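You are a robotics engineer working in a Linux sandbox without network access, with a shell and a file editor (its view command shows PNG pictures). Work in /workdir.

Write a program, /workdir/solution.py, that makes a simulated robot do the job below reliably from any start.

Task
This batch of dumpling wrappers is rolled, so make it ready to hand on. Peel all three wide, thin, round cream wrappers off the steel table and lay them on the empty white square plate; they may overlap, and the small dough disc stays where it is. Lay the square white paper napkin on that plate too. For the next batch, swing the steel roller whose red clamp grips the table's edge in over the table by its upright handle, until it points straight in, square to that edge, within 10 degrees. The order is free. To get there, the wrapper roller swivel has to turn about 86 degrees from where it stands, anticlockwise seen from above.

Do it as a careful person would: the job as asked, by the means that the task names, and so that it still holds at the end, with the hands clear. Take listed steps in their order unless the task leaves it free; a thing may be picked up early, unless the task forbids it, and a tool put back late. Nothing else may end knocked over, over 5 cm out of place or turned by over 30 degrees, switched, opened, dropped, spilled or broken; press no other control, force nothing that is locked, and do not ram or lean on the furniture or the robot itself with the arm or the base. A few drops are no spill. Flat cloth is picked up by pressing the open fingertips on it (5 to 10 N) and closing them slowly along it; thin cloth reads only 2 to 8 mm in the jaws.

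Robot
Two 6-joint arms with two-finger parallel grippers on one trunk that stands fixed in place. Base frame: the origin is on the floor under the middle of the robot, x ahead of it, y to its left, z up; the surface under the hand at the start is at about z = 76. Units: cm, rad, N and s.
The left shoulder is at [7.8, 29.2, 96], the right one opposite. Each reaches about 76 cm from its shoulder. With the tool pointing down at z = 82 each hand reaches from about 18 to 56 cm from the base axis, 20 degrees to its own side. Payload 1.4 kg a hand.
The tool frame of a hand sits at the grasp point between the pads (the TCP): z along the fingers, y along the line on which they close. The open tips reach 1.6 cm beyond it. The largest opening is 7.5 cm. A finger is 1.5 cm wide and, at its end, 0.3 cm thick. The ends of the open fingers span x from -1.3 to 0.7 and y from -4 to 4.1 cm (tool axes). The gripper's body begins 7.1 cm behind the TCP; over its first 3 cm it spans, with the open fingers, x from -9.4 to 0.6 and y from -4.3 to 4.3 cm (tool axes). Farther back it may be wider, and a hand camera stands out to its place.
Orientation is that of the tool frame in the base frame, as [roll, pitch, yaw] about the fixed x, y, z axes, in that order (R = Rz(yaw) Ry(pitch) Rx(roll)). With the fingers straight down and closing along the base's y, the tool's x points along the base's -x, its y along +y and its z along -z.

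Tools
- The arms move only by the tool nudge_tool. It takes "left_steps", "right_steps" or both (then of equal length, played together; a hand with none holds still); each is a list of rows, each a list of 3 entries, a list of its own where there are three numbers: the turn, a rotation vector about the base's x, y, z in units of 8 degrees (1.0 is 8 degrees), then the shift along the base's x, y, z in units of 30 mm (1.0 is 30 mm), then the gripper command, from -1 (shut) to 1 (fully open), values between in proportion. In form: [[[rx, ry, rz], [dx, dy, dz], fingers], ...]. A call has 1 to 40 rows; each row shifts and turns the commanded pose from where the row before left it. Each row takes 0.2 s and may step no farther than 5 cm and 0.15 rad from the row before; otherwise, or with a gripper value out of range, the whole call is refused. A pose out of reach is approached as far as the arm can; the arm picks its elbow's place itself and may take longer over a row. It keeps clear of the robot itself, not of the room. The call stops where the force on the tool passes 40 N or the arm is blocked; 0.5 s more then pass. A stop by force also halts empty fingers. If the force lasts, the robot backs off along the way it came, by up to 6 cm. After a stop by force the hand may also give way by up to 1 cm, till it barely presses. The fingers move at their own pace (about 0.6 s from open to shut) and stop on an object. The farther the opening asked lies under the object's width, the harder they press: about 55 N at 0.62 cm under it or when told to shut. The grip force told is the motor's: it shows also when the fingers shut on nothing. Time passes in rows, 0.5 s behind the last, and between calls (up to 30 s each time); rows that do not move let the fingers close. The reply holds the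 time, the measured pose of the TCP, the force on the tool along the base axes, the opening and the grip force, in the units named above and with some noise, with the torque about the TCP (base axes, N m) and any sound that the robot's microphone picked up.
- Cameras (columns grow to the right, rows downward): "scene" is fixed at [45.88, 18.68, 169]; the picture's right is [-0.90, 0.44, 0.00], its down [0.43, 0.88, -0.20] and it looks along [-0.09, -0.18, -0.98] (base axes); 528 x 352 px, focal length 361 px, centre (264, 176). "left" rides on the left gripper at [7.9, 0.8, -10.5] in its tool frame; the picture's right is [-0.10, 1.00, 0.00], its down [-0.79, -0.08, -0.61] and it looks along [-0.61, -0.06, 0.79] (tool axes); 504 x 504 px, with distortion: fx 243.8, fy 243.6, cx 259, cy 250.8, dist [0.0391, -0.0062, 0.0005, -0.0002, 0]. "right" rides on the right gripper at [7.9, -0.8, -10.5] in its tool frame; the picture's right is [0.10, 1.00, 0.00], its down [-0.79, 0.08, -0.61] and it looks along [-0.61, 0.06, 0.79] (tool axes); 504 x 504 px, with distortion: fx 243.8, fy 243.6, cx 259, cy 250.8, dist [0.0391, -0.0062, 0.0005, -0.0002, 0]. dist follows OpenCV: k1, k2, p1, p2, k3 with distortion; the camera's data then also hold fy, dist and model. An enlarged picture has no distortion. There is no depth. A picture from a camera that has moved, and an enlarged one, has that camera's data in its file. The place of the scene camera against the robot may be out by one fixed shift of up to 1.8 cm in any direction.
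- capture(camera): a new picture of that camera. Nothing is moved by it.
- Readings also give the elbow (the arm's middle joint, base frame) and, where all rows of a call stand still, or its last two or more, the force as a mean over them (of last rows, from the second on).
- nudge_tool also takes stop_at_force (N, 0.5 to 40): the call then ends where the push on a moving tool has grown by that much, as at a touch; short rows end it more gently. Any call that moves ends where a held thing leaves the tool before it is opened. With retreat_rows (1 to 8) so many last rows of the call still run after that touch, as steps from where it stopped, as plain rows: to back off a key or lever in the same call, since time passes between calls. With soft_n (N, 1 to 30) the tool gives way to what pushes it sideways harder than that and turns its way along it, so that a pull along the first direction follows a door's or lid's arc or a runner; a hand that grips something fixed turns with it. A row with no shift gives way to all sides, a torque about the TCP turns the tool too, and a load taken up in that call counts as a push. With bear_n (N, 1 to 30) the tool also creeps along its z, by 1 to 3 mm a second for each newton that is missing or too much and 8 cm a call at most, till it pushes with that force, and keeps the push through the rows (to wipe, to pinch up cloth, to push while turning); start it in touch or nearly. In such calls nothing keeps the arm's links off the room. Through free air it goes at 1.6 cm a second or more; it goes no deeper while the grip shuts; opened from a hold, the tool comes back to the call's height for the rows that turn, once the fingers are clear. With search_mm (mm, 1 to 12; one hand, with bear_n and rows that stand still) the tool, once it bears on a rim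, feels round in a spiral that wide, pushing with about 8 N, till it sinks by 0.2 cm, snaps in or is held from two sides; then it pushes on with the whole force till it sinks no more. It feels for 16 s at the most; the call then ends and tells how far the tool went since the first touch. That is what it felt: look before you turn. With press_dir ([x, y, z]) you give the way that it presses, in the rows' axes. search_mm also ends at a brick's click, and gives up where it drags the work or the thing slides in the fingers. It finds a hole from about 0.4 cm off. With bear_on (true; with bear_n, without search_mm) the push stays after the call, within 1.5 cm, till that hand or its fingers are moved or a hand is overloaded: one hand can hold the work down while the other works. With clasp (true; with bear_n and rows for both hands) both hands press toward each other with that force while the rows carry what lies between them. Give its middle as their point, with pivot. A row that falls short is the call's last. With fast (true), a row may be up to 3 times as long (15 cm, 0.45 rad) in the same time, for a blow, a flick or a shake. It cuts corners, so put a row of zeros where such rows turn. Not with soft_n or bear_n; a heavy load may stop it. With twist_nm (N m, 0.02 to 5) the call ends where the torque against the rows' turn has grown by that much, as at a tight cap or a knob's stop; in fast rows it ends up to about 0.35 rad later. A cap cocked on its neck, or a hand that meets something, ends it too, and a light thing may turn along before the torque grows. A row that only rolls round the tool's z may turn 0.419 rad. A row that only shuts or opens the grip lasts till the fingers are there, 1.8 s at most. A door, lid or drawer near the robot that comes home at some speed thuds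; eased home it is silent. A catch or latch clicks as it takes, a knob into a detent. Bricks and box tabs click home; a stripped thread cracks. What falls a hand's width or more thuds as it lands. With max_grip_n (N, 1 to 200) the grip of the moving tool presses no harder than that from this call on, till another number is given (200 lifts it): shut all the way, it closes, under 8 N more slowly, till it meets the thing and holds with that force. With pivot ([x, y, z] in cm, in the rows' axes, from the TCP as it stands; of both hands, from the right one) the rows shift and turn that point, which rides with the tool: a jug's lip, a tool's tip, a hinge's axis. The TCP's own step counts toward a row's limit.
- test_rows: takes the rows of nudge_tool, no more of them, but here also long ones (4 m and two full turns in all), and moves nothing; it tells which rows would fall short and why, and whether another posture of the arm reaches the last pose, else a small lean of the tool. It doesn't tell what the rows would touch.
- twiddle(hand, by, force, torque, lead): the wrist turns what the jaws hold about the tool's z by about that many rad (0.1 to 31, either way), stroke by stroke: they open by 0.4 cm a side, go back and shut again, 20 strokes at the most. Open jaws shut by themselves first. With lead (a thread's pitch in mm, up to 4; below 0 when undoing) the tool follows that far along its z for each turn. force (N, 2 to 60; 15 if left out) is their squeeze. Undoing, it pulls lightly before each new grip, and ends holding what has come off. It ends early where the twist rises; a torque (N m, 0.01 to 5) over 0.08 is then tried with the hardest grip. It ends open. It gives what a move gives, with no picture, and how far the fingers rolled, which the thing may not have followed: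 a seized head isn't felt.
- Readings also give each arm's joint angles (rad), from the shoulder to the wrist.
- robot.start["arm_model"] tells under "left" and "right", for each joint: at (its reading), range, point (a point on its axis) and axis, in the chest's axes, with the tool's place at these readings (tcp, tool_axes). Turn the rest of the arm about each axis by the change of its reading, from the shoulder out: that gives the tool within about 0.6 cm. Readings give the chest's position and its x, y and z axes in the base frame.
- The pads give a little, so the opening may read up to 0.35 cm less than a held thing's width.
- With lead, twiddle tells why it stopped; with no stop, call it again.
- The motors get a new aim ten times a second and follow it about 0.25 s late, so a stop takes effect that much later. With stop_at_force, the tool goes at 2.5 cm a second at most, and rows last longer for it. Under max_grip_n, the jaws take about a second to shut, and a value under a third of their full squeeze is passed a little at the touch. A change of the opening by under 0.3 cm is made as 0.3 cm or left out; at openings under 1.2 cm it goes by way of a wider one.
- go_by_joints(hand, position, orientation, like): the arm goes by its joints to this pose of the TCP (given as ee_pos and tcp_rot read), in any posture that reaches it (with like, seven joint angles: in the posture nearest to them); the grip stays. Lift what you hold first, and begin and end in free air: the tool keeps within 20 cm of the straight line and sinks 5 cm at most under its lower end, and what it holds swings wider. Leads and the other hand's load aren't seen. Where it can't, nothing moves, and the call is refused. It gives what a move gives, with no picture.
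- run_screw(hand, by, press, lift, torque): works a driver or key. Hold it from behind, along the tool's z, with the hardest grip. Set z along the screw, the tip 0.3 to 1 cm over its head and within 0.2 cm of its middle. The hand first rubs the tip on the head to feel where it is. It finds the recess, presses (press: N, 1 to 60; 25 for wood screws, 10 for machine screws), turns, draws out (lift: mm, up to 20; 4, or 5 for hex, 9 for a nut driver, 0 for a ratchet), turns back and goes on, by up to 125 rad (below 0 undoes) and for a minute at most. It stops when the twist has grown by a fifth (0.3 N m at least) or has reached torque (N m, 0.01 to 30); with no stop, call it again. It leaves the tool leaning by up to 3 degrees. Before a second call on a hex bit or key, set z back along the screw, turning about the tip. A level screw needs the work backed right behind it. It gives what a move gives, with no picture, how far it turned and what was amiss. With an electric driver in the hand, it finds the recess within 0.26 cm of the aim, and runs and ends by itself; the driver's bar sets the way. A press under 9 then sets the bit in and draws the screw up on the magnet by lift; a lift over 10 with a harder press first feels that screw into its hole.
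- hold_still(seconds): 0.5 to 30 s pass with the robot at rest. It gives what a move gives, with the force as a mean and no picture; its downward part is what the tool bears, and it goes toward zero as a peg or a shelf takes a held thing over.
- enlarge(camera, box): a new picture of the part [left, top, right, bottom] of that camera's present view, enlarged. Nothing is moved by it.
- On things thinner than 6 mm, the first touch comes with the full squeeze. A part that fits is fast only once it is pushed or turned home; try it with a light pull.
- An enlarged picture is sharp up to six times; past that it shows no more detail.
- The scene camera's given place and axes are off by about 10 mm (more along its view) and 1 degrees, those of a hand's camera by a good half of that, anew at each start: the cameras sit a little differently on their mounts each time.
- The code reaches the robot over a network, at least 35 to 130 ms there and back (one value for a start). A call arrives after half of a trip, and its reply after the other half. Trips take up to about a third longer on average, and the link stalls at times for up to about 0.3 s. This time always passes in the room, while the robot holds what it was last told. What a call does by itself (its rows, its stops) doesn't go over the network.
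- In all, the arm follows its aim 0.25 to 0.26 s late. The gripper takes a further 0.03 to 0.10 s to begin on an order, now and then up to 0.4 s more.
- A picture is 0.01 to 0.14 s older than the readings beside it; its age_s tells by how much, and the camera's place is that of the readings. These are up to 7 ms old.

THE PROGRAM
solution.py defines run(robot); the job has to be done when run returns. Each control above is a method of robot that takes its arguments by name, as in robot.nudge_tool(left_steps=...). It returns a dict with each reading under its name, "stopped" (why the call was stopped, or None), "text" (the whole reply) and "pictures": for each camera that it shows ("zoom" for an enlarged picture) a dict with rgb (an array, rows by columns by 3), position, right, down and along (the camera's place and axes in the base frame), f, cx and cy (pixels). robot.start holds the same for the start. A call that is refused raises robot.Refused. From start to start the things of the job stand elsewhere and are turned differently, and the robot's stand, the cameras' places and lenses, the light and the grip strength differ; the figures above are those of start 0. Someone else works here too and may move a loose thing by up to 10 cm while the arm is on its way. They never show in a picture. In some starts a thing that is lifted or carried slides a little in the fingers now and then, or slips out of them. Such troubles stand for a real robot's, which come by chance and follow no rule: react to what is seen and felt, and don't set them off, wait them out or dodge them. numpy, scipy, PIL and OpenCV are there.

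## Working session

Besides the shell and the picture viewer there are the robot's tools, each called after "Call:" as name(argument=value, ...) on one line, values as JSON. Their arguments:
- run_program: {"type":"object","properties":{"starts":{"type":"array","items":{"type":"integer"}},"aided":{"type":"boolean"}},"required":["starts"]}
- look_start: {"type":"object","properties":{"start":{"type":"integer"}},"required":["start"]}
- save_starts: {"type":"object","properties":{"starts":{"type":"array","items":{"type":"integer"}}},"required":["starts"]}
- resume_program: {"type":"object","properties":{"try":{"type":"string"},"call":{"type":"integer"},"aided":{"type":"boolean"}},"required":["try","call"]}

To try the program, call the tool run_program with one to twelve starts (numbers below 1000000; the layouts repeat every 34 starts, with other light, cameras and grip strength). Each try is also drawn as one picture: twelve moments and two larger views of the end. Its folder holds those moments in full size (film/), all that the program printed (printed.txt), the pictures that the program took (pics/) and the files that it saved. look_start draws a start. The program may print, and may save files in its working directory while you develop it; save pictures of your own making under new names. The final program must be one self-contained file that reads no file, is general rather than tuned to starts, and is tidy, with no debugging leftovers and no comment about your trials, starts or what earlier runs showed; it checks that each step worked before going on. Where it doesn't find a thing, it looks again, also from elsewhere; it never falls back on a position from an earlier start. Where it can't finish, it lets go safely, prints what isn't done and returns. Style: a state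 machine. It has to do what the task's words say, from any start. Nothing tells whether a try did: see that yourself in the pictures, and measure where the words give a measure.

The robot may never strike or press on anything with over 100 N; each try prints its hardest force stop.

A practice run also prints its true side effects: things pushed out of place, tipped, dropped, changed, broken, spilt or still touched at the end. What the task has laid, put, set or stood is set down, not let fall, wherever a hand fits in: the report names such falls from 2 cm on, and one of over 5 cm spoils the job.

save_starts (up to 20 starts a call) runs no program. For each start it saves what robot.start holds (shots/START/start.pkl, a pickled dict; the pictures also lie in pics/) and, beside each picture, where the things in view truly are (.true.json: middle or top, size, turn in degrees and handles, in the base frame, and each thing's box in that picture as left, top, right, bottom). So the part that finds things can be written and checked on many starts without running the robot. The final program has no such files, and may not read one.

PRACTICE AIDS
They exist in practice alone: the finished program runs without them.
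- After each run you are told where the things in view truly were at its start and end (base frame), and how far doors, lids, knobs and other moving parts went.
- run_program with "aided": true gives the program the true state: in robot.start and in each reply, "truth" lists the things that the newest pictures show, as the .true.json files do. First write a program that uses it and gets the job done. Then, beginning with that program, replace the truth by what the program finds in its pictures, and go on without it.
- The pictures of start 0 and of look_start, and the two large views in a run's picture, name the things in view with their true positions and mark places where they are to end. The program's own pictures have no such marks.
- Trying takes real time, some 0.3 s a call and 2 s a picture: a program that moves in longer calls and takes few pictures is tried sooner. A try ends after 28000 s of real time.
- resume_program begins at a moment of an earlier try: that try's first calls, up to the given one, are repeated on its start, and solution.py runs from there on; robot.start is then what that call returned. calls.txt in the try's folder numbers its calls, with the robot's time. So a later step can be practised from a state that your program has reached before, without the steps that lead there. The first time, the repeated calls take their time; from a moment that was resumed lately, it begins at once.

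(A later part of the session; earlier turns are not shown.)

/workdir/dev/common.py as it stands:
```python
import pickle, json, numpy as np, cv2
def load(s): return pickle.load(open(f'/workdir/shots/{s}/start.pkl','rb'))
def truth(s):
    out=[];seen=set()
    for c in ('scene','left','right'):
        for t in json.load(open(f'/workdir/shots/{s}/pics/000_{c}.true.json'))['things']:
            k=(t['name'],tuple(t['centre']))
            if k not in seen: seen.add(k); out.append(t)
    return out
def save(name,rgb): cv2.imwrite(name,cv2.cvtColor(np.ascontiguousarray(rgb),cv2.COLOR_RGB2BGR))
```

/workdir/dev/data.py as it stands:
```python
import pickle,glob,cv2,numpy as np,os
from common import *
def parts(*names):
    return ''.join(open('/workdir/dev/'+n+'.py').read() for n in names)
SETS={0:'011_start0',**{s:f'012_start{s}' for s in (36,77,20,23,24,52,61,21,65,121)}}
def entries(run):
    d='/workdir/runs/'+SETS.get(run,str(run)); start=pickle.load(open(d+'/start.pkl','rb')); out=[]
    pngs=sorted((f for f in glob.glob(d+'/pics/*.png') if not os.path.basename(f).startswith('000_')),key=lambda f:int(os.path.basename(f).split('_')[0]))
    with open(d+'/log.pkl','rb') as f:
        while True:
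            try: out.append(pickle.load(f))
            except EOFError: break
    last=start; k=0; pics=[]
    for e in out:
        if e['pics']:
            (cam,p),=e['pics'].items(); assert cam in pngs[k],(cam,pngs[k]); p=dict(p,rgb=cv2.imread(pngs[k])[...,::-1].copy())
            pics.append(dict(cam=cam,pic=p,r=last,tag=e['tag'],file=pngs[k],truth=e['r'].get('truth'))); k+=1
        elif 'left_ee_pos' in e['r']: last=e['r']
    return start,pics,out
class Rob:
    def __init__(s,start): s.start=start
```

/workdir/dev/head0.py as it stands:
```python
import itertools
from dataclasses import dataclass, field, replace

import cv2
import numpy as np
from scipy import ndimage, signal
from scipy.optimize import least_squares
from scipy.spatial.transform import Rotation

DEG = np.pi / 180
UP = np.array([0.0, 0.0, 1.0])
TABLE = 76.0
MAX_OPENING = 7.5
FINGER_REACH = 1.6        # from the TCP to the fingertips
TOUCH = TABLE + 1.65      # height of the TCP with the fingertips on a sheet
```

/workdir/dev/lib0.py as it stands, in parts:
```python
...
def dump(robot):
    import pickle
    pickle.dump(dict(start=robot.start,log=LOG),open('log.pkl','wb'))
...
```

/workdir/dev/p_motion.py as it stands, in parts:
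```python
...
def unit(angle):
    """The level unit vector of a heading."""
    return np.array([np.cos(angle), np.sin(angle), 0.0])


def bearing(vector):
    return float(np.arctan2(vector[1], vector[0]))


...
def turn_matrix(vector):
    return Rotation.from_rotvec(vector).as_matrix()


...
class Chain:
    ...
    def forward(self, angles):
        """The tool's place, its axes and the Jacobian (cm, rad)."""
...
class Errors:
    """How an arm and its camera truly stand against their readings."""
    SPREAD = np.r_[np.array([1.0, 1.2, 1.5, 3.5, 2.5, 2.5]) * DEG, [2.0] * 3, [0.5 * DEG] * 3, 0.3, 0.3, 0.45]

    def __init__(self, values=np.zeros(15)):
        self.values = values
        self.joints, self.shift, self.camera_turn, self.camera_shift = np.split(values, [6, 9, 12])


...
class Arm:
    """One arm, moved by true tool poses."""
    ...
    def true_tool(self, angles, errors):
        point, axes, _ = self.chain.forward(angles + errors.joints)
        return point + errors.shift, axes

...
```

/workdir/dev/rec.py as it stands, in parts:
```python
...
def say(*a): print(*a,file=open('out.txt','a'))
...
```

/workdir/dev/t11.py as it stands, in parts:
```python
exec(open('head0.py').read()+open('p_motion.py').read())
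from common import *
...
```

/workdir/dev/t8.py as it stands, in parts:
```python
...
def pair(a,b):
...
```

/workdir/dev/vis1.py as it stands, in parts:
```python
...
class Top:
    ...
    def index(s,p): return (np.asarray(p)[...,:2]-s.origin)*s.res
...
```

View /workdir/dev/v.png

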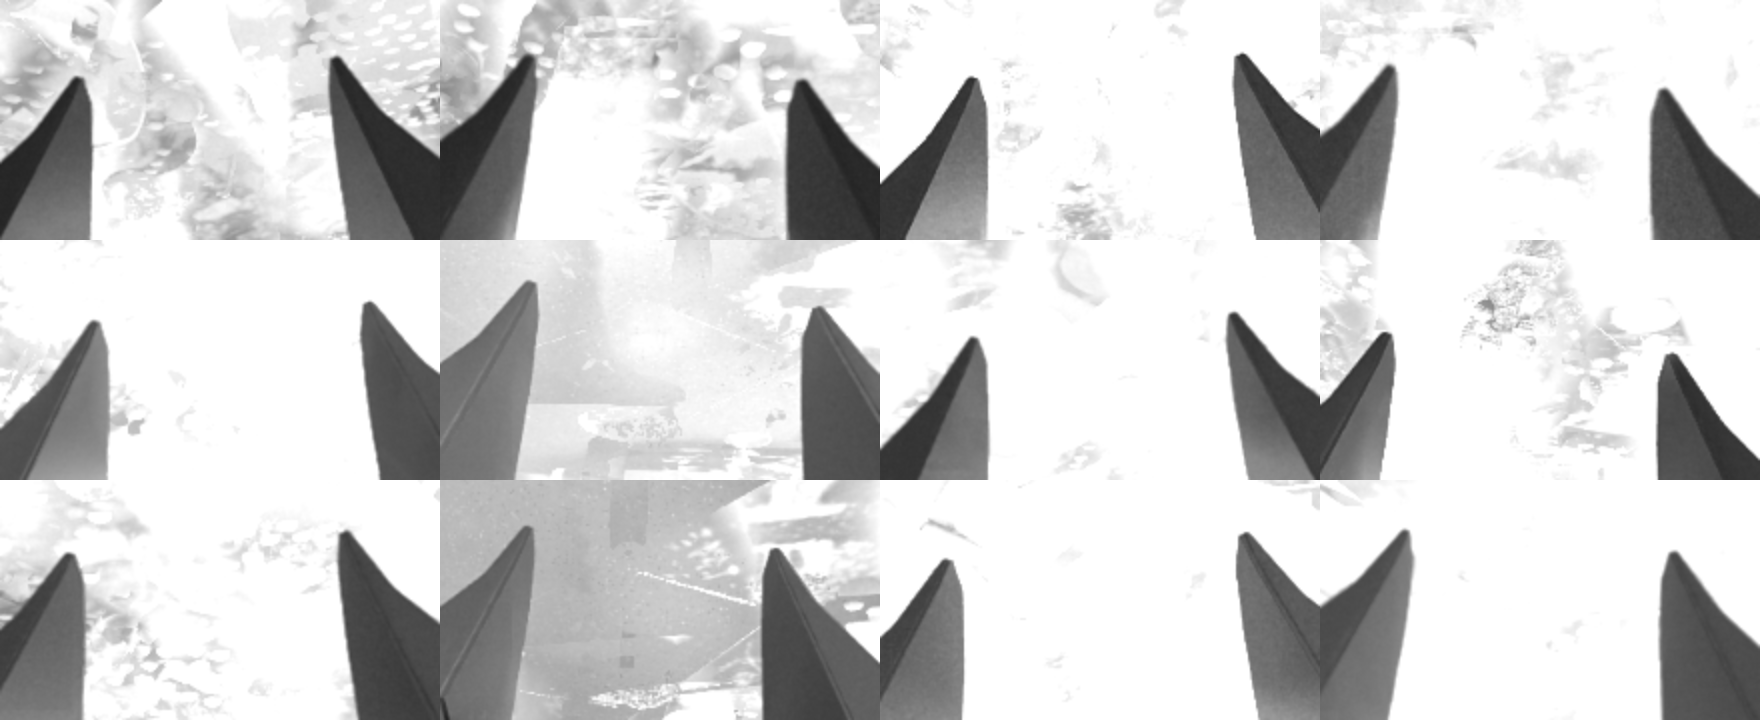

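```bash
cd /workdir/dev; cat > p_view.py <<'E'


# ---------------------------------------------------------------- cameras

def smooth(image, sigma):
    return cv2.GaussianBlur(image, (0, 0), sigma)


class View:
    """A picture, and where its camera truly stood."""
    HAND = np.array([(0, 504), (0, 350), (170, 205), (205, 205), (208, 330), (305, 330), (305, 203),
                     (345, 203), (504, 350), (504, 504)])  # what the open hand hides of its picture

    def __init__(self, picture, arm, hidden=None):
        self.arm, self.angles = arm, arm.angles
        self.rgb = smooth(np.asarray(picture["rgb"], np.float32), 0.7)
        self.lens = np.array([[picture["f"], 0, picture["cx"]],
                              [0, picture.get("fy", picture["f"]), picture["cy"]], [0, 0, 1]])
        self.distortion = np.array(picture.get("dist", np.zeros(5)), float)
        self.free = np.zeros(self.rgb.shape[:2], np.uint8)
        self.free[3:-3, 3:-3] = 1
        cv2.fillPoly(self.free, [self.HAND], 0)
        if hidden is not None:
            cv2.fillPoly(self.free, [hidden], 0)
        point, tool, _ = arm.chain.forward(self.angles)
        axes = Rotation.from_matrix(np.array([picture["right"], picture["down"], picture["along"]]).T)
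        self.mount = tool.T @ (picture["position"] - point), tool.T @ axes.as_matrix()
        self.position, self.axes = self.stand(arm.errors)

    def seat(self, errors):
        """The camera's place and axes in the tool frame."""
        return self.mount[0] + errors.camera_shift, turn_matrix(errors.camera_turn) @ self.mount[1]

    def stand(self, errors):
        """The camera's place and axes in the base frame."""
        point, tool = self.arm.true_tool(self.angles, errors)
        place, axes = self.seat(errors)
        return point + tool @ place, tool @ axes

    def pixels(self, points):
        local = (np.asarray(points, float) - self.position) @ self.axes
        depth = np.maximum(local[..., 2], 1.0)
        x, y = local[..., 0] / depth, local[..., 1] / depth
        k1, k2, p1, p2, k3 = self.distortion
        r2 = x * x + y * y
        gain = 1 + r2 * (k1 + r2 * (k2 + r2 * k3))
        bent = np.stack([x * gain + 2 * p1 * x * y + p2 * (r2 + 2 * x * x),
                         y * gain + p1 * (r2 + 2 * y * y) + 2 * p2 * x * y], -1)
        in_front = (local[..., 2] > 1) & (r2 < 2.6)
        return np.where(in_front[..., None], bent * np.diag(self.lens)[:2] + self.lens[:2, 2], -99.0)

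    def rays(self, pixels):
        """Unit vectors in the camera's own axes."""
        flat = cv2.undistortPoints(np.asarray(pixels, float).reshape(-1, 1, 2), self.lens, self.distortion)[:, 0]
        rays = np.c_[flat, np.ones(len(flat))]
        return rays / np.linalg.norm(rays, axis=1)[:, None]

    def sample(self, points):
        """The colours at an array of points, and how many pixels a cm there has; none where unseen."""
        u, v = np.moveaxis(self.pixels(points).astype(np.float32), -1, 0)
        colours = cv2.remap(self.rgb, u, v, cv2.INTER_CUBIC, borderMode=cv2.BORDER_REPLICATE)
        toward = self.position - points
        detail = self.lens[0, 0] * toward[..., 2] / (toward ** 2).sum(-1)
        return np.clip(colours, 0, 255), detail * cv2.remap(self.free, u, v, cv2.INTER_NEAREST)


def landing(position, rays, z):
    """Where rays from a position meet a level plane."""
    return position + rays * ((z - position[2]) / np.minimum(rays[..., 2:], -0.05))


def tones(rgb):
    """Brightness, yellowness and greenness, on a scale that exposure only shifts."""
    r, g, b = np.moveaxis(np.log(rgb + 25), -1, 0)
    return np.stack([(r + g + b) / 3, (r + g) / 2 - b, g - (r + b) / 2], -1)


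class Grid:
    """A square of a level plane, seen from above."""

    def __init__(self, centre, half, z, scale):
        self.origin, self.z, self.scale = np.array(centre[:2], float) - half, z, scale
        steps = np.arange(int(2 * half * scale)) / scale
        x, y = np.meshgrid(self.origin[0] + steps, self.origin[1] + steps, indexing="ij")
        self.points = np.stack([x, y, np.full_like(x, z)], -1)

    def read(self, layer, points):
        cells = (np.asarray(points)[..., :2] - self.origin) * self.scale
        return ndimage.map_coordinates(layer, [cells[..., 0], cells[..., 1]], order=1)


# ---------------------------------------------------------------- calibration

def table_marks(view):
    """Spots of the table's pattern: their places and their descriptors."""
    height = view.position[2] - TABLE
    grid = Grid(view.position + 0.6 * height * unit(bearing(view.axes[:, 2])), min(36, 1.2 * height), TABLE, 6)
    colours, detail = view.sample(grid.points)
    bright = tones(colours)[..., 0]
    pattern = smooth(bright, 1.0) - smooth(bright, 9)
    pattern /= np.sqrt(smooth(pattern ** 2, 12)) + 0.012
    image = np.clip(128 + 45 * pattern, 0, 255).astype(np.uint8)
    mask = cv2.erode((detail > 2.5).astype(np.uint8), np.ones((13, 13)))
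    sift = cv2.SIFT_create(1200, contrastThreshold=0.02)
    spots = {spot.pt: cv2.KeyPoint(*spot.pt, max(spot.size, 5), 0) for spot in sift.detect(image, mask)}
    if len(spots) < 10:
        return None
    spots, descriptors = sift.compute(image, list(spots.values()))
    places = grid.origin + np.array([spot.pt[::-1] for spot in spots]) / grid.scale
    return np.c_[places, np.full(len(places), TABLE)], descriptors


def common_marks(first, second):
    """The places of the spots that two views share, in each of them."""
    (places, ours), (other_places, theirs) = first, second
    unlike = distance.cdist(ours, theirs)
    unlike[distance.cdist(places, other_places) > 10] = 1e4
    partner, ranked = unlike.argmin(1), np.sort(unlike, 1)
    sure = ranked[:, 0] < np.minimum(0.8 * ranked[:, 1], 300)
    sure &= unlike.argmin(0)[partner] == np.arange(len(partner))
    if sure.sum() < 8:
        return None
    here, there = places[sure], other_places[partner[sure]]
    plane, agree = cv2.findHomography(here[:, :2].copy(), there[:, :2].copy(), cv2.RANSAC, 0.3)
    if plane is None or agree.sum() < 8:
        return None
    chosen = np.flatnonzero(agree)
    chosen = chosen[::len(chosen) // 40 + 1]
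    return here[chosen], there[chosen]


def fingertip_pixels(views):
    """The tips of the open fingers, which alone stay dark through all views; None if unclear."""
    bright = np.sort([view.rgb.mean(-1) for view in views], 0)[-2]
    tips = []
    for left in (160, 295):
        patch = bright[195:265, left:left + 55]
        level = (np.percentile(patch[:12], 10) + np.percentile(patch[-25:], 5)) / 2
        labels, _ = ndimage.label(patch < level)
        finger = np.bincount(labels[-1], minlength=2)[1:].argmax() + 1
        rows, columns = np.nonzero(labels == finger)
        if len(rows) < 150 or rows.min() < 3:
            return None
        tips.append([left + columns[rows <= rows.min() + 1].mean(), 195 + rows.min()])
    return np.array(tips)


def calibrate(arms, views, start_angles):
    """Finds the errors of arms and cameras under which all views agree on the table's pattern."""
    marks = {view: found for view in views if (found := table_marks(view))}
    links = []
    for first, second in itertools.combinations(marks, 2):
        if shared := common_marks(marks[first], marks[second]):
            links.append([(view, view.rays(view.pixels(places))) for view, places in zip((first, second), shared)])
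    tips = {}
    for arm in arms:
        own = [view for view in views if view.arm is arm]
        if len(own) > 3 and (pixels := fingertip_pixels(own)) is not None:
            tips[arm] = own[0], own[0].rays(pixels)

    def misfit(values):
        errors = dict(zip(arms, map(Errors, np.split(values, len(arms)))))
        stands = {view: view.stand(errors[view.arm]) for view in marks}
        out = [values / np.tile(Errors.SPREAD, len(arms))]
        for link in links:
            for (source, rays), (target, seen) in (link, link[::-1]):
                points = landing(stands[source][0], rays @ stands[source][1].T, TABLE + 0.05)
                expected = (points - stands[target][0]) @ stands[target][1]
                off = expected / np.linalg.norm(expected, axis=1)[:, None] - seen
                out.append(off.ravel() / (0.012 * np.sqrt(max(len(rays), 12) / 12)))
        for arm, (view, seen) in tips.items():
            place, axes = view.seat(errors[arm])
            expected = (FINGERTIPS - place) @ axes
            out.append((expected / np.linalg.norm(expected, axis=1)[:, None] - seen).ravel() / 0.005)
        for arm in arms:
            angles = start_angles[arm]
            out.append((arm.true_tool(angles, errors[arm])[0] - arm.chain.forward(angles)[0]) / 0.5)
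        return np.concatenate(out)

    spread = np.tile(Errors.SPREAD, len(arms))
    fit = least_squares(misfit, np.concatenate([arm.errors.values for arm in arms]), x_scale=spread,
                        loss="soft_l1", f_scale=1.5, max_nfev=25, ftol=1e-4)
    for arm, values in zip(arms, np.split(fit.x, len(arms))):
        arm.errors = Errors(values)
    for view in views:
        view.position, view.axes = view.stand(view.arm.errors)
    return links, fit
E
sed -i 's/^from scipy.spatial.transform import Rotation/from scipy.spatial import distance\nfrom scipy.spatial.transform import Rotation/' head0.py
cat >> head0.py <<'E'
FINGERTIPS = np.array([[0.55, -3.9, 1.6], [0.55, 3.9, 1.6]])  # as the hand's camera sees them, tool frame
E
cat > t13.py <<'E'
from data import *
import time,sys
exec(parts('head0','p_motion','p_view'))
np.set_printoptions(precision=2,suppress=True,linewidth=200)
out={}
for s in SETS:
    st,P,_=entries(s); arms={a:Arm(Rob(st),a) for a in('left','right')}; q0={a:a.angles for a in arms.values()}; V=[]
    for p in P:
        if p['tag']=='survey': a=arms[p['cam']]; a.reading=p['r']; V.append(View(p['pic'],a))
    for a in arms.values():
        own=[v for v in V if v.arm is a]; px=fingertip_pixels(own); v=own[0]
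        if px is not None:
            r=v.rays(px)@v.mount[1].T; print('   tips',(v.mount[0]+r*((1.6-v.mount[0][2])/r[:,2:]))[:,:2].ravel(),end='')
    t=time.time(); links,fit=calibrate(list(arms.values()),V,q0)
    print('\n',s,'links',[sum(1 for l in links if {l[0][0].arm.side,l[1][0].arm.side}==k) for k in({'left'},{'right'},{'left','right'})],'rms %.2f max %.1f'%(fit.fun[30:].std(),abs(fit.fun).max()),'t %.1f'%(time.time()-t),fit.nfev)
    for a in arms.values(): e=a.errors; print('     ',e.joints/DEG,e.shift,e.camera_turn/DEG,e.camera_shift)
    out[s]={k:a.errors.values for k,a in arms.items()}
pickle.dump(out,open('calib.pkl','wb'))
E
python3 t13.py
```

```text
   tips [ 0.66 -4.02  0.6   3.5 ]   tips [ 0.7  -3.79  0.59  4.13]
 0 links [14, 11, 7] rms 1.75 max 13.4 t 3.5 9
      [ 0.92  4.04  5.12 -9.87  0.57  0.65] [-1.1   0.71  6.22] [-0.15 -0.75 -0.14] [ 0.54  0.22 -0.64]
      [ 0.27  0.61 -1.95  1.23  1.36  2.2 ] [-0.16  0.15 -0.38] [ 0.59 -0.7  -0.1 ] [ 0.15 -0.02 -0.09]
   tips [ 0.6  -3.92  0.54  4.1 ]   tips [ 0.99 -4.53  1.12  3.35]
 36 links [10, 8, 4] rms 2.09 max 30.1 t 3.6 14
      [ -2.01  36.1   -1.17 -17.23   1.65   3.46] [ 0.32 -4.9  25.69] [-0.05  3.88 -0.17] [-1.09 -0.14 -0.04]
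      [ -0.55   6.88 -10.88   9.86  -3.12  -2.32] [-1.45  4.9  -3.62] [-0.04 -0.82 -0.18] [ 0.39  0.8  -1.1 ]
   tips [-0.17 -3.95 -0.    3.83]   tips [-0.71 -4.48 -0.7   4.22]
 77 links [9, 14, 4] rms 2.02 max 61.3 t 3.7 16
      [ 2.08 33.37 -1.06 -9.6   0.03 -0.3 ] [ 2.52 -3.49 20.02] [-1.26 -0.03  0.33] [ 0.46 -0.25  0.3 ]
      [  2.31  45.94   1.13 -49.17   0.36  -2.46] [-4.64  2.92 33.61] [ 0.61 30.65 -0.06] [-6.18  0.42 -1.85]
   tips [ 0.43 -3.69  0.48  4.12]   tips [ 0.21 -4.26  0.25  3.81]
 20 links [13, 9, 9] rms 1.47 max 15.9 t 3.4 7
      [  0.86   2.79   4.86 -10.53   0.6    2.85] [-1.9   1.56  5.86] [ 0.63 -1.14  0.05] [ 0.42 -0.06  0.03]
      [-0.42  0.23 -1.29  0.78 -0.77 -0.77] [ 0.52  0.44 -0.26] [-0.13 -0.83 -0.04] [0.37 0.2  0.29]
   tips [ 0.36 -3.6   0.2   4.4 ]   tips [ 1.01 -3.66  1.04  4.59]
 23 links [15, 8, 1] rms 1.91 max 38.5 t 4.2 19
      [-0.68  2.82 -0.59 -3.27  2.54 -1.36] [ 5.29 -1.57  2.61] [ 0.52 -0.2  -0.15] [ 0.21 -0.28  0.18]
      [  4.37  23.14  -1.71 -22.74  -0.61  -4.38] [-6.15 -5.91 33.63] [-0.35 13.02 -0.23] [ -0.12   0.1  -12.78]
   tips [ 0.51 -3.76  0.49  4.08]   tips [-0.17 -4.91 -0.23  3.4 ]
 24 links [16, 7, 1] rms 1.32 max 40.5 t 4.3 20
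      [-2.68  0.45 -0.66  1.29 -0.37  0.41] [ 4.63 -1.32  1.  ] [ 0.42 -1.25 -0.02] [ 0.27 -0.06  0.26]
      [  3.62  14.59   3.73 -28.08   0.61  -0.02] [-5.59 -6.98 27.09] [-0.77 18.41 -0.42] [  0.56   1.96 -17.51]
   tips [ 0.47 -4.16  0.39  3.65]   tips [ 0.52 -4.27  0.53  3.38]
 52 links [16, 6, 1] rms 1.09 max 39.1 t 4.4 25
      [-0.54  0.36 -0.16 -0.77 -0.83 -1.09] [ 2.77 -0.37  1.27] [ 0.33 -1.16 -0.2 ] [0.35 0.31 0.21]
      [  2.    16.91   4.32 -24.98  -0.87  -3.76] [-3.9  -4.56 25.72] [-0.39 15.52 -0.28] [  0.81   0.13 -17.58]
   tips [ 0.71 -4.47  0.71  3.54]   tips [ 0.81 -3.77  0.79  3.19]
 61 links [15, 6, 1] rms 1.06 max 40.2 t 3.5 17
      [-13.47   1.32  -1.21   0.02   0.39  -0.87] [2.73 3.07 0.52] [-0.09 -0.97 -0.1 ] [-0.04  0.42  0.26]
      [-1.03  8.99 -0.04 -4.22  0.05  0.27] [-1.41 -3.89 26.29] [ 0.2   2.55 -0.41] [  5.73   0.4  -13.29]
   tips [ 0.3  -4.5   0.25  3.8 ]   tips [ 1.19 -4.23  1.29  3.9 ]
 21 links [13, 11, 8] rms 0.24 max 6.0 t 3.0 7
      [ 0.22  0.99 -1.54  0.44  0.36  1.12] [-0.44  0.32  0.15] [-0.19 -0.32 -0.2 ] [0.11 0.22 0.39]
      [-0.13  0.82 -1.14 -0.3  -0.55 -0.5 ] [-0.41 -0.13  0.15] [ 0.05 -0.2   0.09] [-0.74  0.21  0.17]
   tips [ 0.53 -3.28  0.57  3.99]   tips [ 0.87 -3.96  0.84  3.66]
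 65 links [13, 11, 6] rms 0.90 max 12.4 t 3.3 7
      [-0.15  1.86  0.97  1.34 -1.57  0.47] [1.11 0.5  1.68] [-0.18 -0.66  0.2 ] [ 0.96 -0.33 -1.25]
      [-0.48  1.12 -1.58  0.71 -3.19  2.32] [ 0.09 -1.45  0.3 ] [ 0.14 -0.07 -0.07] [ 0.09  0.16 -0.68]
   tips [ 0.49 -4.55  0.58  4.15]   tips [ 0.76 -3.83  0.78  3.88]
 121 links [14, 10, 2] rms 1.95 max 25.1 t 3.7 16
      [ 2.21 29.06 -9.7  -0.62 -3.04 -1.59] [-0.95 -2.32 11.86] [-1.23  5.01  0.34] [-0.98 -0.4  -0.86]
      [ 2.1  30.15 -7.22 -1.09 -2.91 -3.34] [-2.28  2.32 12.81] [ 3.54  5.9  -0.28] [-0.66  1.21 -2.71]
```

```bash
cd /workdir/dev; cat > t14.py <<'E'
from data import *
exec(parts('head0','p_motion','p_view'))
np.set_printoptions(precision=1,suppress=True,linewidth=200)
for s in (0,36,24):
    st,P,_=entries(s); arms={a:Arm(Rob(st),a) for a in('left','right')}; V=[]
    for p in P:
        if p['tag']=='survey': a=arms[p['cam']]; a.reading=p['r']; V.append(View(p['pic'],a))
    M=[table_marks(v) for v in V]; print(s)
    for i,j in itertools.combinations(range(16),2):
        if M[i] and M[j] and (c:=common_marks(M[i],M[j])): print('  ',i,j,len(c[0]),'d',(c[1]-c[0]).mean(0)[:2],'sd',(c[1]-c[0]).std(0)[:2],'at',c[0].mean(0)[:2],end=';')
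    print()
E
python3 t14.py | cut -c1-2300
```

```text
0
   0 1 12 d [0.3 0.7] sd [0.2 0.5] at [ 40.9 -11.1];   0 6 22 d [ 1.4 -1. ] sd [0.3 0.2] at [ 55.5 -25.8];   1 2 22 d [ 0.8 -0.4] sd [0.2 0.4] at [ 45.4 -51.8];   1 3 8 d [ 1.6 -0.8] sd [0.2 0.1] at [ 42.6 -57.9];   1 5 34 d [ 0.9 -1.7] sd [0.3 0.4] at [ 47.2 -53.1];   1 6 16 d [ 0.8 -0.9] sd [0.2 0.1] at [ 55.3 -27.8];   1 15 14 d [-1.4  2.1] sd [0.5 0.3] at [ 53.7 -23.2];   2 3 11 d [ 0.4 -0.6] sd [1.6 1.3] at [ 42.  -60.2];   2 5 23 d [-0.1 -1.2] sd [0.3 0.1] at [ 51.8 -46. ];   4 5 18 d [-0.1 -0.3] sd [0.2 0.1] at [ 56.2 -66.2];   5 6 16 d [0.  0.4] sd [0.2 0.4] at [ 67.7 -48.1];   6 7 20 d [ 0.4 -0.2] sd [0.1 0.2] at [54.5 -7.4];   6 8 24 d [-3.1  2.9] sd [0.6 0.3] at [ 51.8 -12.1];   6 14 12 d [-1.2  1. ] sd [0.3 0.4] at [58.4 -5.7];   6 15 36 d [-1.5  2.2] sd [0.6 0.4] at [ 53.3 -15.5];   7 8 17 d [-3.3  2.5] sd [0.7 0.8] at [53.9 -5.8];   7 14 28 d [-1.7  1.3] sd [0.4 0.2] at [60.8 -6.4];   7 15 27 d [-1.4  1.5] sd [0.6 0.8] at [54.5 -4.8];   8 9 13 d [0.3 5.4] sd [0.1 0.2] at [21.4 12.5];   8 14 8 d [ 1.9 -0.4] sd [0.4 0.3] at [59.8 20. ];   8 15 32 d [ 1.9 -1. ] sd [0.2 0.2] at [49.2 -6.7];   9 10 20 d [ 0.7 -0.9] sd [0.4 0.1] at [49.3 45.2];   9 12 10 d [ 2.  -0.2] sd [0.2 0.4] at [43.2 56. ];   9 13 16 d [2.  0.6] sd [0.5 0.2] at [55.3 50.4];   9 14 29 d [2.  0.3] sd [0.3 0.1] at [54.9 25.8];   10 11 8 d [0.6 0.7] sd [1.7 1.7] at [39.4 57.4];   10 12 13 d [3.1 8.8] sd [0.8 0.5] at [23.5 66. ];   10 13 17 d [1.3 1.4] sd [0.3 0.3] at [53.4 50.6];   10 14 12 d [0.9 1.3] sd [0.2 0.2] at [54.3 29.6];   11 12 8 d [3.2 2.8] sd [3.3 2. ] at [34.  63.3];   12 13 13 d [-0.4  0.6] sd [0.2 0.2] at [48.7 60.9];   13 14 26 d [0.2 0.4] sd [0.2 0.3] at [58.9 41.9];
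36
   0 1 8 d [-0.4 -7.3] sd [0.2 0.1] at [ 24.2 -16.1];   1 2 16 d [-1.7  1.2] sd [0.4 0.8] at [ 50.8 -49.5];   1 5 25 d [-0.2  1.4] sd [0.5 0.8] at [ 51.5 -47.9];   1 6 19 d [0.8 1. ] sd [0.2 0.1] at [ 60.  -27.6];   2 5 20 d [1.3 0.3] sd [0.6 0.1] at [ 51.  -51.8];   4 5 9 d [ 1.  -0.9] sd [0.6 0.2] at [ 52.7 -68.2];   5 6 13 d [0.7 0.5] sd [0.3 0.1] at [ 63.4 -24.7];   6 7 26 d [0.5 0.2] sd [0.2 0.2] at [ 56.9 -10.2];   6 14 13 d [-2.2  2. ] sd [0.2 0.1] at [59.9 -5.4];   6 15 28 d [-1.5  1.6] sd [0.3 0.1] at [ 56.1 -17.7];   7 14 12 d [-2.9  1.6] sd [0.2 0.2] at [63.5 -3.5];   7 15 25 d [-1.4  1.6] sd [0.5 0.1] at [58.9 -6.6];   8 9 39 d [0.5 6.6] sd [0.1 0.2] at [27.2 16. ];   8 15 13 d [1.3 1.5] sd [0.3 0.1] at [50.8 -6.7];   9 10 33 d [-1.8  6.7] sd [0.1 0.2] at [28.7 39.5];   9 14 21 d [0.8 1.8] sd [0.1 0.1] at [60.5 24. ];   10 11 32 d [-4.4  4.7] sd [0.1 0.1] at [25.2 52.5];   10 12 15 d [2.2 9.2] sd [0.6 0.4] at [23.1 71.3];   10 13 11 d [0. 2.] sd [0.3 0.1] at [53.5 55. ];   11 12 17 d [6.2 5.2] sd [0.8 0.7] at [21.8 67.5];   12 13 16 d [1.1 1.6] sd [0.1 0.2] at [48.5 64.2];   13 14 30 d [1.4 0. ] sd [0.1 0.1] at [61.2 46.1];
24
   0 1 20 d [-0.1 -7.4] sd [0.1 0.2] at [ 31.4 -14.3];   1 2 23 d [-2.7 -6.5] sd [0.1 0.1] at [ 28.4 -45.8];   2 3 27 d [-5.4 -4.2] sd [0.3 0.1] at [ 24.4 -51.1];   2 4 30 d [ 2.3 -8.6] sd [0.6 0.4] at [ 20.3 -66.9];   2 5 8 d [ 9.4 -2.3] sd [0.3 1. ] at [ 53.1 -36.4];   3 4 18 d [ 6.8 -5.7] sd [0.7 0.6] at [ 28.4 -56.4];   6 7 9 d [-3.   9.2] sd [1.2 0.5] at [ 68.8 -31.6];   7 15 9 d [-1.3  0.3] sd [0.3 0.1] at [70.2 -4.8];   8 9 13 d [-0.8  0.6] sd [0.2 0.1] at [57.8 24.4];   8 10 16 d [-1.8  1.2] sd [0.2 0.1] at [58.9 24.6];   8 13 15 d [-0.8  1.3] sd [0.1 0.1] at [61.5 25. ];   8 14 31 d [0.  0.6] sd [0.2 0.5] at [59.2 25.5];   9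 10 21 d [-0.8  0.4] sd [0.3 0.2] at [50. 32.];   9 13 35 d [0.1 0.6] sd [0.1 0.2] at [57.7 34.4];   9 14 16 d [0.9 0. ] sd [0.1 0.1] at [62.4 22.6];   10 11 27 d [-0.5 -0.4] sd [0.2 0.1] at [20.7 64.2];   10 12 22 d [-0.3 -0.1] sd [0.2 0.1] at [25.9 73.8];   10 13 20 d [0.9 0.1] sd [0.2 0.1] at [57.5 33.7];   10 14 14 d [ 1.9 -0.6] sd [0.1 0.1] at [57.7 22.5];   11 12 33 d [0.4 0.4] sd [0.2 0.1] at [32.9 64.7];   12 13 11 d [0.5 1.3] sd [0.2 0.2] at [60.5 67.1];   13 14 37 d [ 0.9 -0.7] sd [0.2 0.2] at [66.  26.4];   13 15 10 d [ 1.8 -1.1] sd [0.2 0.1] at [71.4 22.6];   14 15 23 d [ 0.8 -0.4] sd [0.1 0.1] at [69.2 18.2];
```

```bash
cd /workdir/dev; python3 - <<'E'
s=open('p_view.py').read()
i=s.index('def calibrate(')
s=s[:i]+'''class Link:
    """Spots of the table's or the floor's pattern that two views both show."""

    def __init__(self, views, places):
        self.ends = [(view, view.rays(view.pixels(each))) for view, each in zip(views, places)]
        stands = {view: (view.position, view.axes) for view in views}
        self.z = min((TABLE + 0.05, 0.0), key=lambda z: np.std(self.offsets(stands, z)) + 0.02 * (z == 0))

    def offsets(self, stands, z):
        """By what angles the rays of each view miss the spots as the other view places them."""
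        out = []
        for (source, rays), (target, seen) in (self.ends, self.ends[::-1]):
            points = landing(stands[source][0], rays @ stands[source][1].T, z)
            expected = (points - stands[target][0]) @ stands[target][1]
            out.append(expected / np.linalg.norm(expected, axis=1)[:, None] - seen)
        return np.ravel(out)

    def misfit(self, stands, tolerance):
        """The offsets, weighted so that a false link has little say."""
        offsets = self.offsets(stands, self.z)
        excess = np.mean(offsets ** 2) / tolerance ** 2 + 1e-9
        return offsets * np.sqrt(np.log1p(excess) / excess * 24 / len(offsets)) / 0.005


def calibrate(arms, views):
    """Finds the errors of arms and cameras under which all views agree with each other."""
    marks = {view: found for view in views if (found := table_marks(view))}
    links = [Link(pair, places) for pair in itertools.combinations(marks, 2)
             if (places := common_marks(marks[pair[0]], marks[pair[1]]))]
    tips = {}
    for arm in arms:
        own = [view for view in views if view.arm is arm]
        if len(own) > 3 and (pixels := fingertip_pixels(own)) is not None:
            tips[arm] = own[0], own[0].rays(pixels)
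    spread = np.tile(Errors.SPREAD, len(arms))

    def misfit(values, tolerance):
        errors = dict(zip(arms, map(Errors, np.split(values, len(arms)))))
        stands = {view: view.stand(errors[view.arm]) for view in marks}
        out = [values / spread] + [link.misfit(stands, tolerance) for link in links]
        for arm, (view, seen) in tips.items():
            place, axes = view.seat(errors[arm])
            expected = (FINGERTIPS - place) @ axes
            out.append((expected / np.linalg.norm(expected, axis=1)[:, None] - seen).ravel() / 0.004)
        for arm in arms:
            out.append((arm.true_tool(arm.chain.rest, errors[arm])[0] - arm.chain.tcp) / 0.5)
        return np.concatenate(out)

    values = np.concatenate([arm.errors.values for arm in arms])
    for tolerance in (0.01, 0.003):
        values = least_squares(misfit, values, x_scale=spread, max_nfev=12, ftol=1e-3, args=(tolerance,)).x
    for arm, each in zip(arms, np.split(values, len(arms))):
        arm.errors = Errors(each)
    for view in views:
        view.position, view.axes = view.stand(view.arm.errors)
    return links
'''
s=s.replace("return self.mount[0] + errors.camera_shift, turn_matrix(errors.camera_turn) @ self.mount[1]","place, axes = self.mount\n        return place + axes @ errors.camera_shift, axes @ turn_matrix(errors.camera_turn)")
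open('p_view.py','w').write(s)
s=open('p_motion.py').read()
s=s.replace("[0.5 * DEG] * 3, 0.3, 0.3, 0.45]","[0.5 * DEG] * 3, 0.35, 0.35, 0.7]")
open('p_motion.py','w').write(s)
s=open('head0.py').read()
s=s.replace("[[0.55, -3.9, 1.6], [0.55, 3.9, 1.6]]","[[0.53, -3.95, 1.6], [0.53, 3.95, 1.6]]")
open('head0.py','w').write(s)
E
cat > t13.py <<'E'
from data import *
import time,sys
exec(parts('head0','p_motion','p_view'))
np.set_printoptions(precision=1,suppress=True,linewidth=200)
out={}
for s in SETS:
    st,P,_=entries(s); arms={a:Arm(Rob(st),a) for a in('left','right')}; V=[]
    for p in P:
        if p['tag']=='survey': a=arms[p['cam']]; a.reading=p['r']; V.append(View(p['pic'],a))
    t=time.time(); links=calibrate(list(arms.values()),V); S={v:(v.position,v.axes) for v in V}
    r=np.array([l.offsets(S,l.z).std()*244 for l in links]); fl=np.array([l.z==0 for l in links])
    print(s,'table',(~fl).sum(),'px',np.percentile(r[~fl],[25,50,75,90,100]),'floor',np.sort(r[fl]),'t %.1f'%(time.time()-t))
    for a in arms.values(): e=a.errors; print('     ',e.joints/DEG,e.shift,e.camera_turn/DEG,e.camera_shift)
    out[s]={k:a.errors.values for k,a in arms.items()}
pickle.dump(out,open('calib.pkl','wb'))
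E
python3 t13.py
```

```text
0 table 30 px [ 0.5  0.6  0.8  1.3 15.6] floor [0.7 1.7] t 3.2
      [ 0.8  0.7 -1.4 -2.4  1.   0.5] [-1.3  0.7  0.3] [-0.6 -0.2 -0.5] [ 0.4  0.  -0.9]
      [ 0.7  0.9 -1.2  0.1  1.5  2.3] [-0.4 -0.1  0.4] [-0.4 -0.3 -0.4] [-0.1  0.  -0.1]
36 table 16 px [0.4 0.5 0.6 0.7 1. ] floor [0.3 0.4 0.6 0.9 0.9 1.3] t 3.1
      [ 0.2  1.  -1.   0.3  1.6  3.7] [-0.4  0.4  0.6] [-0.4  0.1 -0.2] [-0.1 -0.1  0. ]
      [ 0.2  1.4 -1.4  0.1 -2.3 -1.9] [-0.2 -0.9  0.5] [-0.2  0.4  0.4] [0.4 0.4 0.2]
77 table 21 px [ 0.4  0.5  0.7  1.5 13.8] floor [0.5 0.6 0.7 0.8 0.8 0.9] t 3.0
      [ 0.6  1.5 -0.6  2.   0.3 -0.2] [0.8 0.2 0.9] [-0.1  0.1  0.5] [-0.1 -0.4 -0.9]
      [ 1.2  0.7 -1.1 -1.2  3.1 -1. ] [-1.1 -0.2  0.3] [ 0.3 -0.  -0. ] [ 0.2 -0.9  0.4]
20 table 29 px [ 0.5  0.6  0.7  1.5 15.5] floor [1.8 6.8] t 3.3
      [ 0.6  0.2 -1.6 -3.4  0.2  2.7] [-1.5  1.3 -0. ] [-0.7 -0.6 -0.4] [-0.  -0.2 -0.4]
      [-0.5  0.6 -0.9 -0.1 -0.8 -0.8] [0.  0.5 0.3] [-0.5  0.1  0. ] [ 0.2 -0.3 -0. ]
23 table 16 px [ 0.4  0.6  1.3  6.5 12.8] floor [0.4 0.4 0.4 0.5 0.5 0.5 0.8 0.8] t 3.3
      [ 0.4  0.4 -1.7 -1.5  3.  -1.2] [-1.4 -0.6  0.2] [-0.3 -0.4 -0.7] [-0.3 -0.2 -0.1]
      [ 0.2  1.6 -1.3  1.2  0.5 -3.9] [0.1 0.2 1.1] [-0.4 -0.2 -0. ] [-0.4  0.2  0.7]
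24 table 17 px [0.4 0.5 0.7 1.  3.6] floor [0.4 0.5 0.6 0.8 0.8 1.  2.9] t 3.2
      [-0.1  0.7 -1.7  1.9 -0.5  0.4] [0.  0.4 0.1] [-0.7 -0.2 -0.2] [-0.1 -0.2 -0.3]
      [-0.1  1.1 -1.   0.4 -1.   0.8] [-0.  -0.6  0.6] [ 0.1  0.4 -0.1] [ 0.7 -0.5  0.2]
52 table 17 px [0.4 0.5 0.6 0.9 3.8] floor [0.5 0.6 0.6 0.7 0.7 0.9] t 3.2
      [ 0.1  0.7 -1.5  0.1 -1.  -1.1] [-0.9  0.7  0.3] [-0.5  0.  -0.3] [ 0.3 -0.2 -0.5]
      [-0.3  1.4 -0.7  2.   0.8 -3.6] [0.3 0.5 0.9] [-0.1  0.2 -0.1] [ 0.4  0.1 -0.5]
61 table 16 px [0.5 0.6 0.8 1.5 3.5] floor [0.4 0.6 0.7 0.9 0.9 0.9] t 3.4
      [-0.1  0.8 -1.2 -0.   0.3 -0.9] [-0.6  0.2  0.3] [-0.6  0.2  0. ] [ 0.4 -0.   0.1]
      [-0.8  1.5 -0.7  3.9  0.4  2.1] [0.5 0.7 0.4] [-0.3  0.  -0.1] [ 0.3  0.4 -1.7]
21 table 32 px [0.5 0.6 0.7 0.8 3.4] floor [] t 3.2
      [ 0.2  1.  -1.7  0.7  0.3  1.1] [-0.4  0.3  0.1] [-0.4  0.4  0. ] [ 0.2 -0.4  0.3]
      [-0.1  1.1 -1.1 -0.4 -0.6 -0.6] [-0.4 -0.2  0.4] [-0.3 -0.2  0.1] [0.2 0.5 0.7]
65 table 29 px [0.5 0.6 0.6 1.4 6.1] floor [3.1] t 3.5
      [-0.2  0.9 -1.1  3.7 -1.8  0.3] [ 1.1  0.5 -0.1] [-0.5  0.   0.2] [-0.4  0.1 -1.5]
      [-0.5  1.3 -1.2  0.6 -3.2  2.2] [ 0.1 -1.4  0.6] [-0.3 -0.  -0.1] [ 0.1  0.3 -0.6]
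121 table 20 px [0.6 0.7 0.9 1.1 1.9] floor [0.4 0.7 0.9 1.  1.1 1.1] t 3.6
      [-0.2  0.9 -2.5  4.6 -1.  -0.9] [ 0.9  0.6 -0.5] [-0.2  0.7  0.7] [-0.  -0.2  1. ]
      [-0.   0.8 -1.4  6.8  1.8 -1.1] [ 1.6  0.5 -0.3] [-0.1 -0.3 -0.2] [ 0.   0.2 -0.5]
```

```bash
cd /workdir/dev; python3 - <<'E'
s=open('p_view.py').read()
s=s.replace('''    """A square of a level plane, seen from above."""''','''    """A part of a level plane, seen from above, with `scale` cells to the cm."""''')
s=s.replace('''        steps = np.arange(int(2 * half * scale)) / scale
        x, y = np.meshgrid(self.origin[0] + steps, self.origin[1] + steps, indexing="ij")
''','''        x, y = np.meshgrid(*(np.arange(low, 2 * middle - low, 1 / scale)
                             for low, middle in zip(self.origin, centre)), indexing="ij")
''')
open('p_view.py','w').write(s)
E
cat > p_map.py <<'E'


# ---------------------------------------------------------------- finding things

class Plan(Grid):
    """Views laid over each other on a level plane.

    `edges` is complex: its size (up to 1) tells how clear an edge is, and its
    phase is twice the direction across it, so that light and dark may change sides.
    """

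    def __init__(self, views, centre, half, z, scale):
        super().__init__(centre, half, z, scale)
        self.views = views
        edges, colour, weight = 0, 0, 1e-9
        for view in views:
            colours, detail = view.sample(self.points)
            shades = tones(colours)
            along_x, along_y = np.gradient(smooth(shades, max(0.8, 0.14 * scale)), 1 / scale, axis=(0, 1))
            slopes = along_x + 1j * along_y
            usable = (detail > 1.6) & (colours.min(-1) < 250)
            if usable.sum() < 50:
                continue
            grain = np.maximum(np.percentile(np.abs(slopes[usable]), 30, axis=0), [0.01, 0.004, 0.004])
            slopes *= [1, 1, 0.7] / grain
            trust = np.minimum(detail, 8) ** 2 * (detail > 1.6) * np.where(usable, 1, 0.1)
            edges = edges + trust * (slopes ** 2).sum(-1) / ((np.abs(slopes) ** 2).sum(-1) + 36)
            colour = colour + trust[..., None] * shades
            weight = weight + trust
        nothing = np.zeros(self.points.shape)
        self.weight = weight + nothing[..., 0]
        self.edges = edges / self.weight + 0j
        self.tones = colour / self.weight[..., None] + nothing
        self.seen = self.weight > 0.1
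E
cat >> data.py <<'E'
def survey(s,G):
    st,P,_=entries(s); arms={a:G['Arm'](Rob(st),a) for a in('left','right')}; cal=pickle.load(open('/workdir/dev/calib.pkl','rb'))[s]; V={}
    for k,a in arms.items(): a.errors=G['Errors'](cal[k])
    for p in P:
        if p['cam'] in arms: a=arms[p['cam']]; a.reading=p['r']; V.setdefault(p['tag'],[]).append(G['View'](p['pic'],a))
    return arms,V,truth(s%34)
def untone(T):
    L,Y,Gr=np.moveaxis(T,-1,0); b=L-2*Y/3; g=L+2*Gr/3; r=3*L-b-g
    return np.clip(np.exp(np.stack([b,g,r],-1))-25,0,255).astype(np.uint8)
E
cat > t15.py <<'E'
from data import *
import time,sys
exec(parts('head0','p_motion','p_view','p_map'))
rows=[]
for s in map(int,sys.argv[1:]):
    arms,V,T=survey(s,globals()); t=time.time()
    pl=Plan(V['survey'],(45,15),np.array([45,75]),76.1,4); print(time.time()-t)
    e=np.clip(np.abs(pl.edges)*300,0,255).astype(np.uint8); y=np.clip(128+(pl.tones[...,1]-np.median(pl.tones[...,1][pl.seen]))*700,0,255).astype(np.uint8)
    rows.append(np.hstack([untone(pl.tones),cv2.cvtColor(e,cv2.COLOR_GRAY2BGR),cv2.cvtColor(y,cv2.COLOR_GRAY2BGR)]))
cv2.imwrite('v.png',np.vstack(rows))
E
python3 t15.py 36 20 23
```

```text
0.8002943992614746
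0.8200657367706299
0.7579553127288818
```

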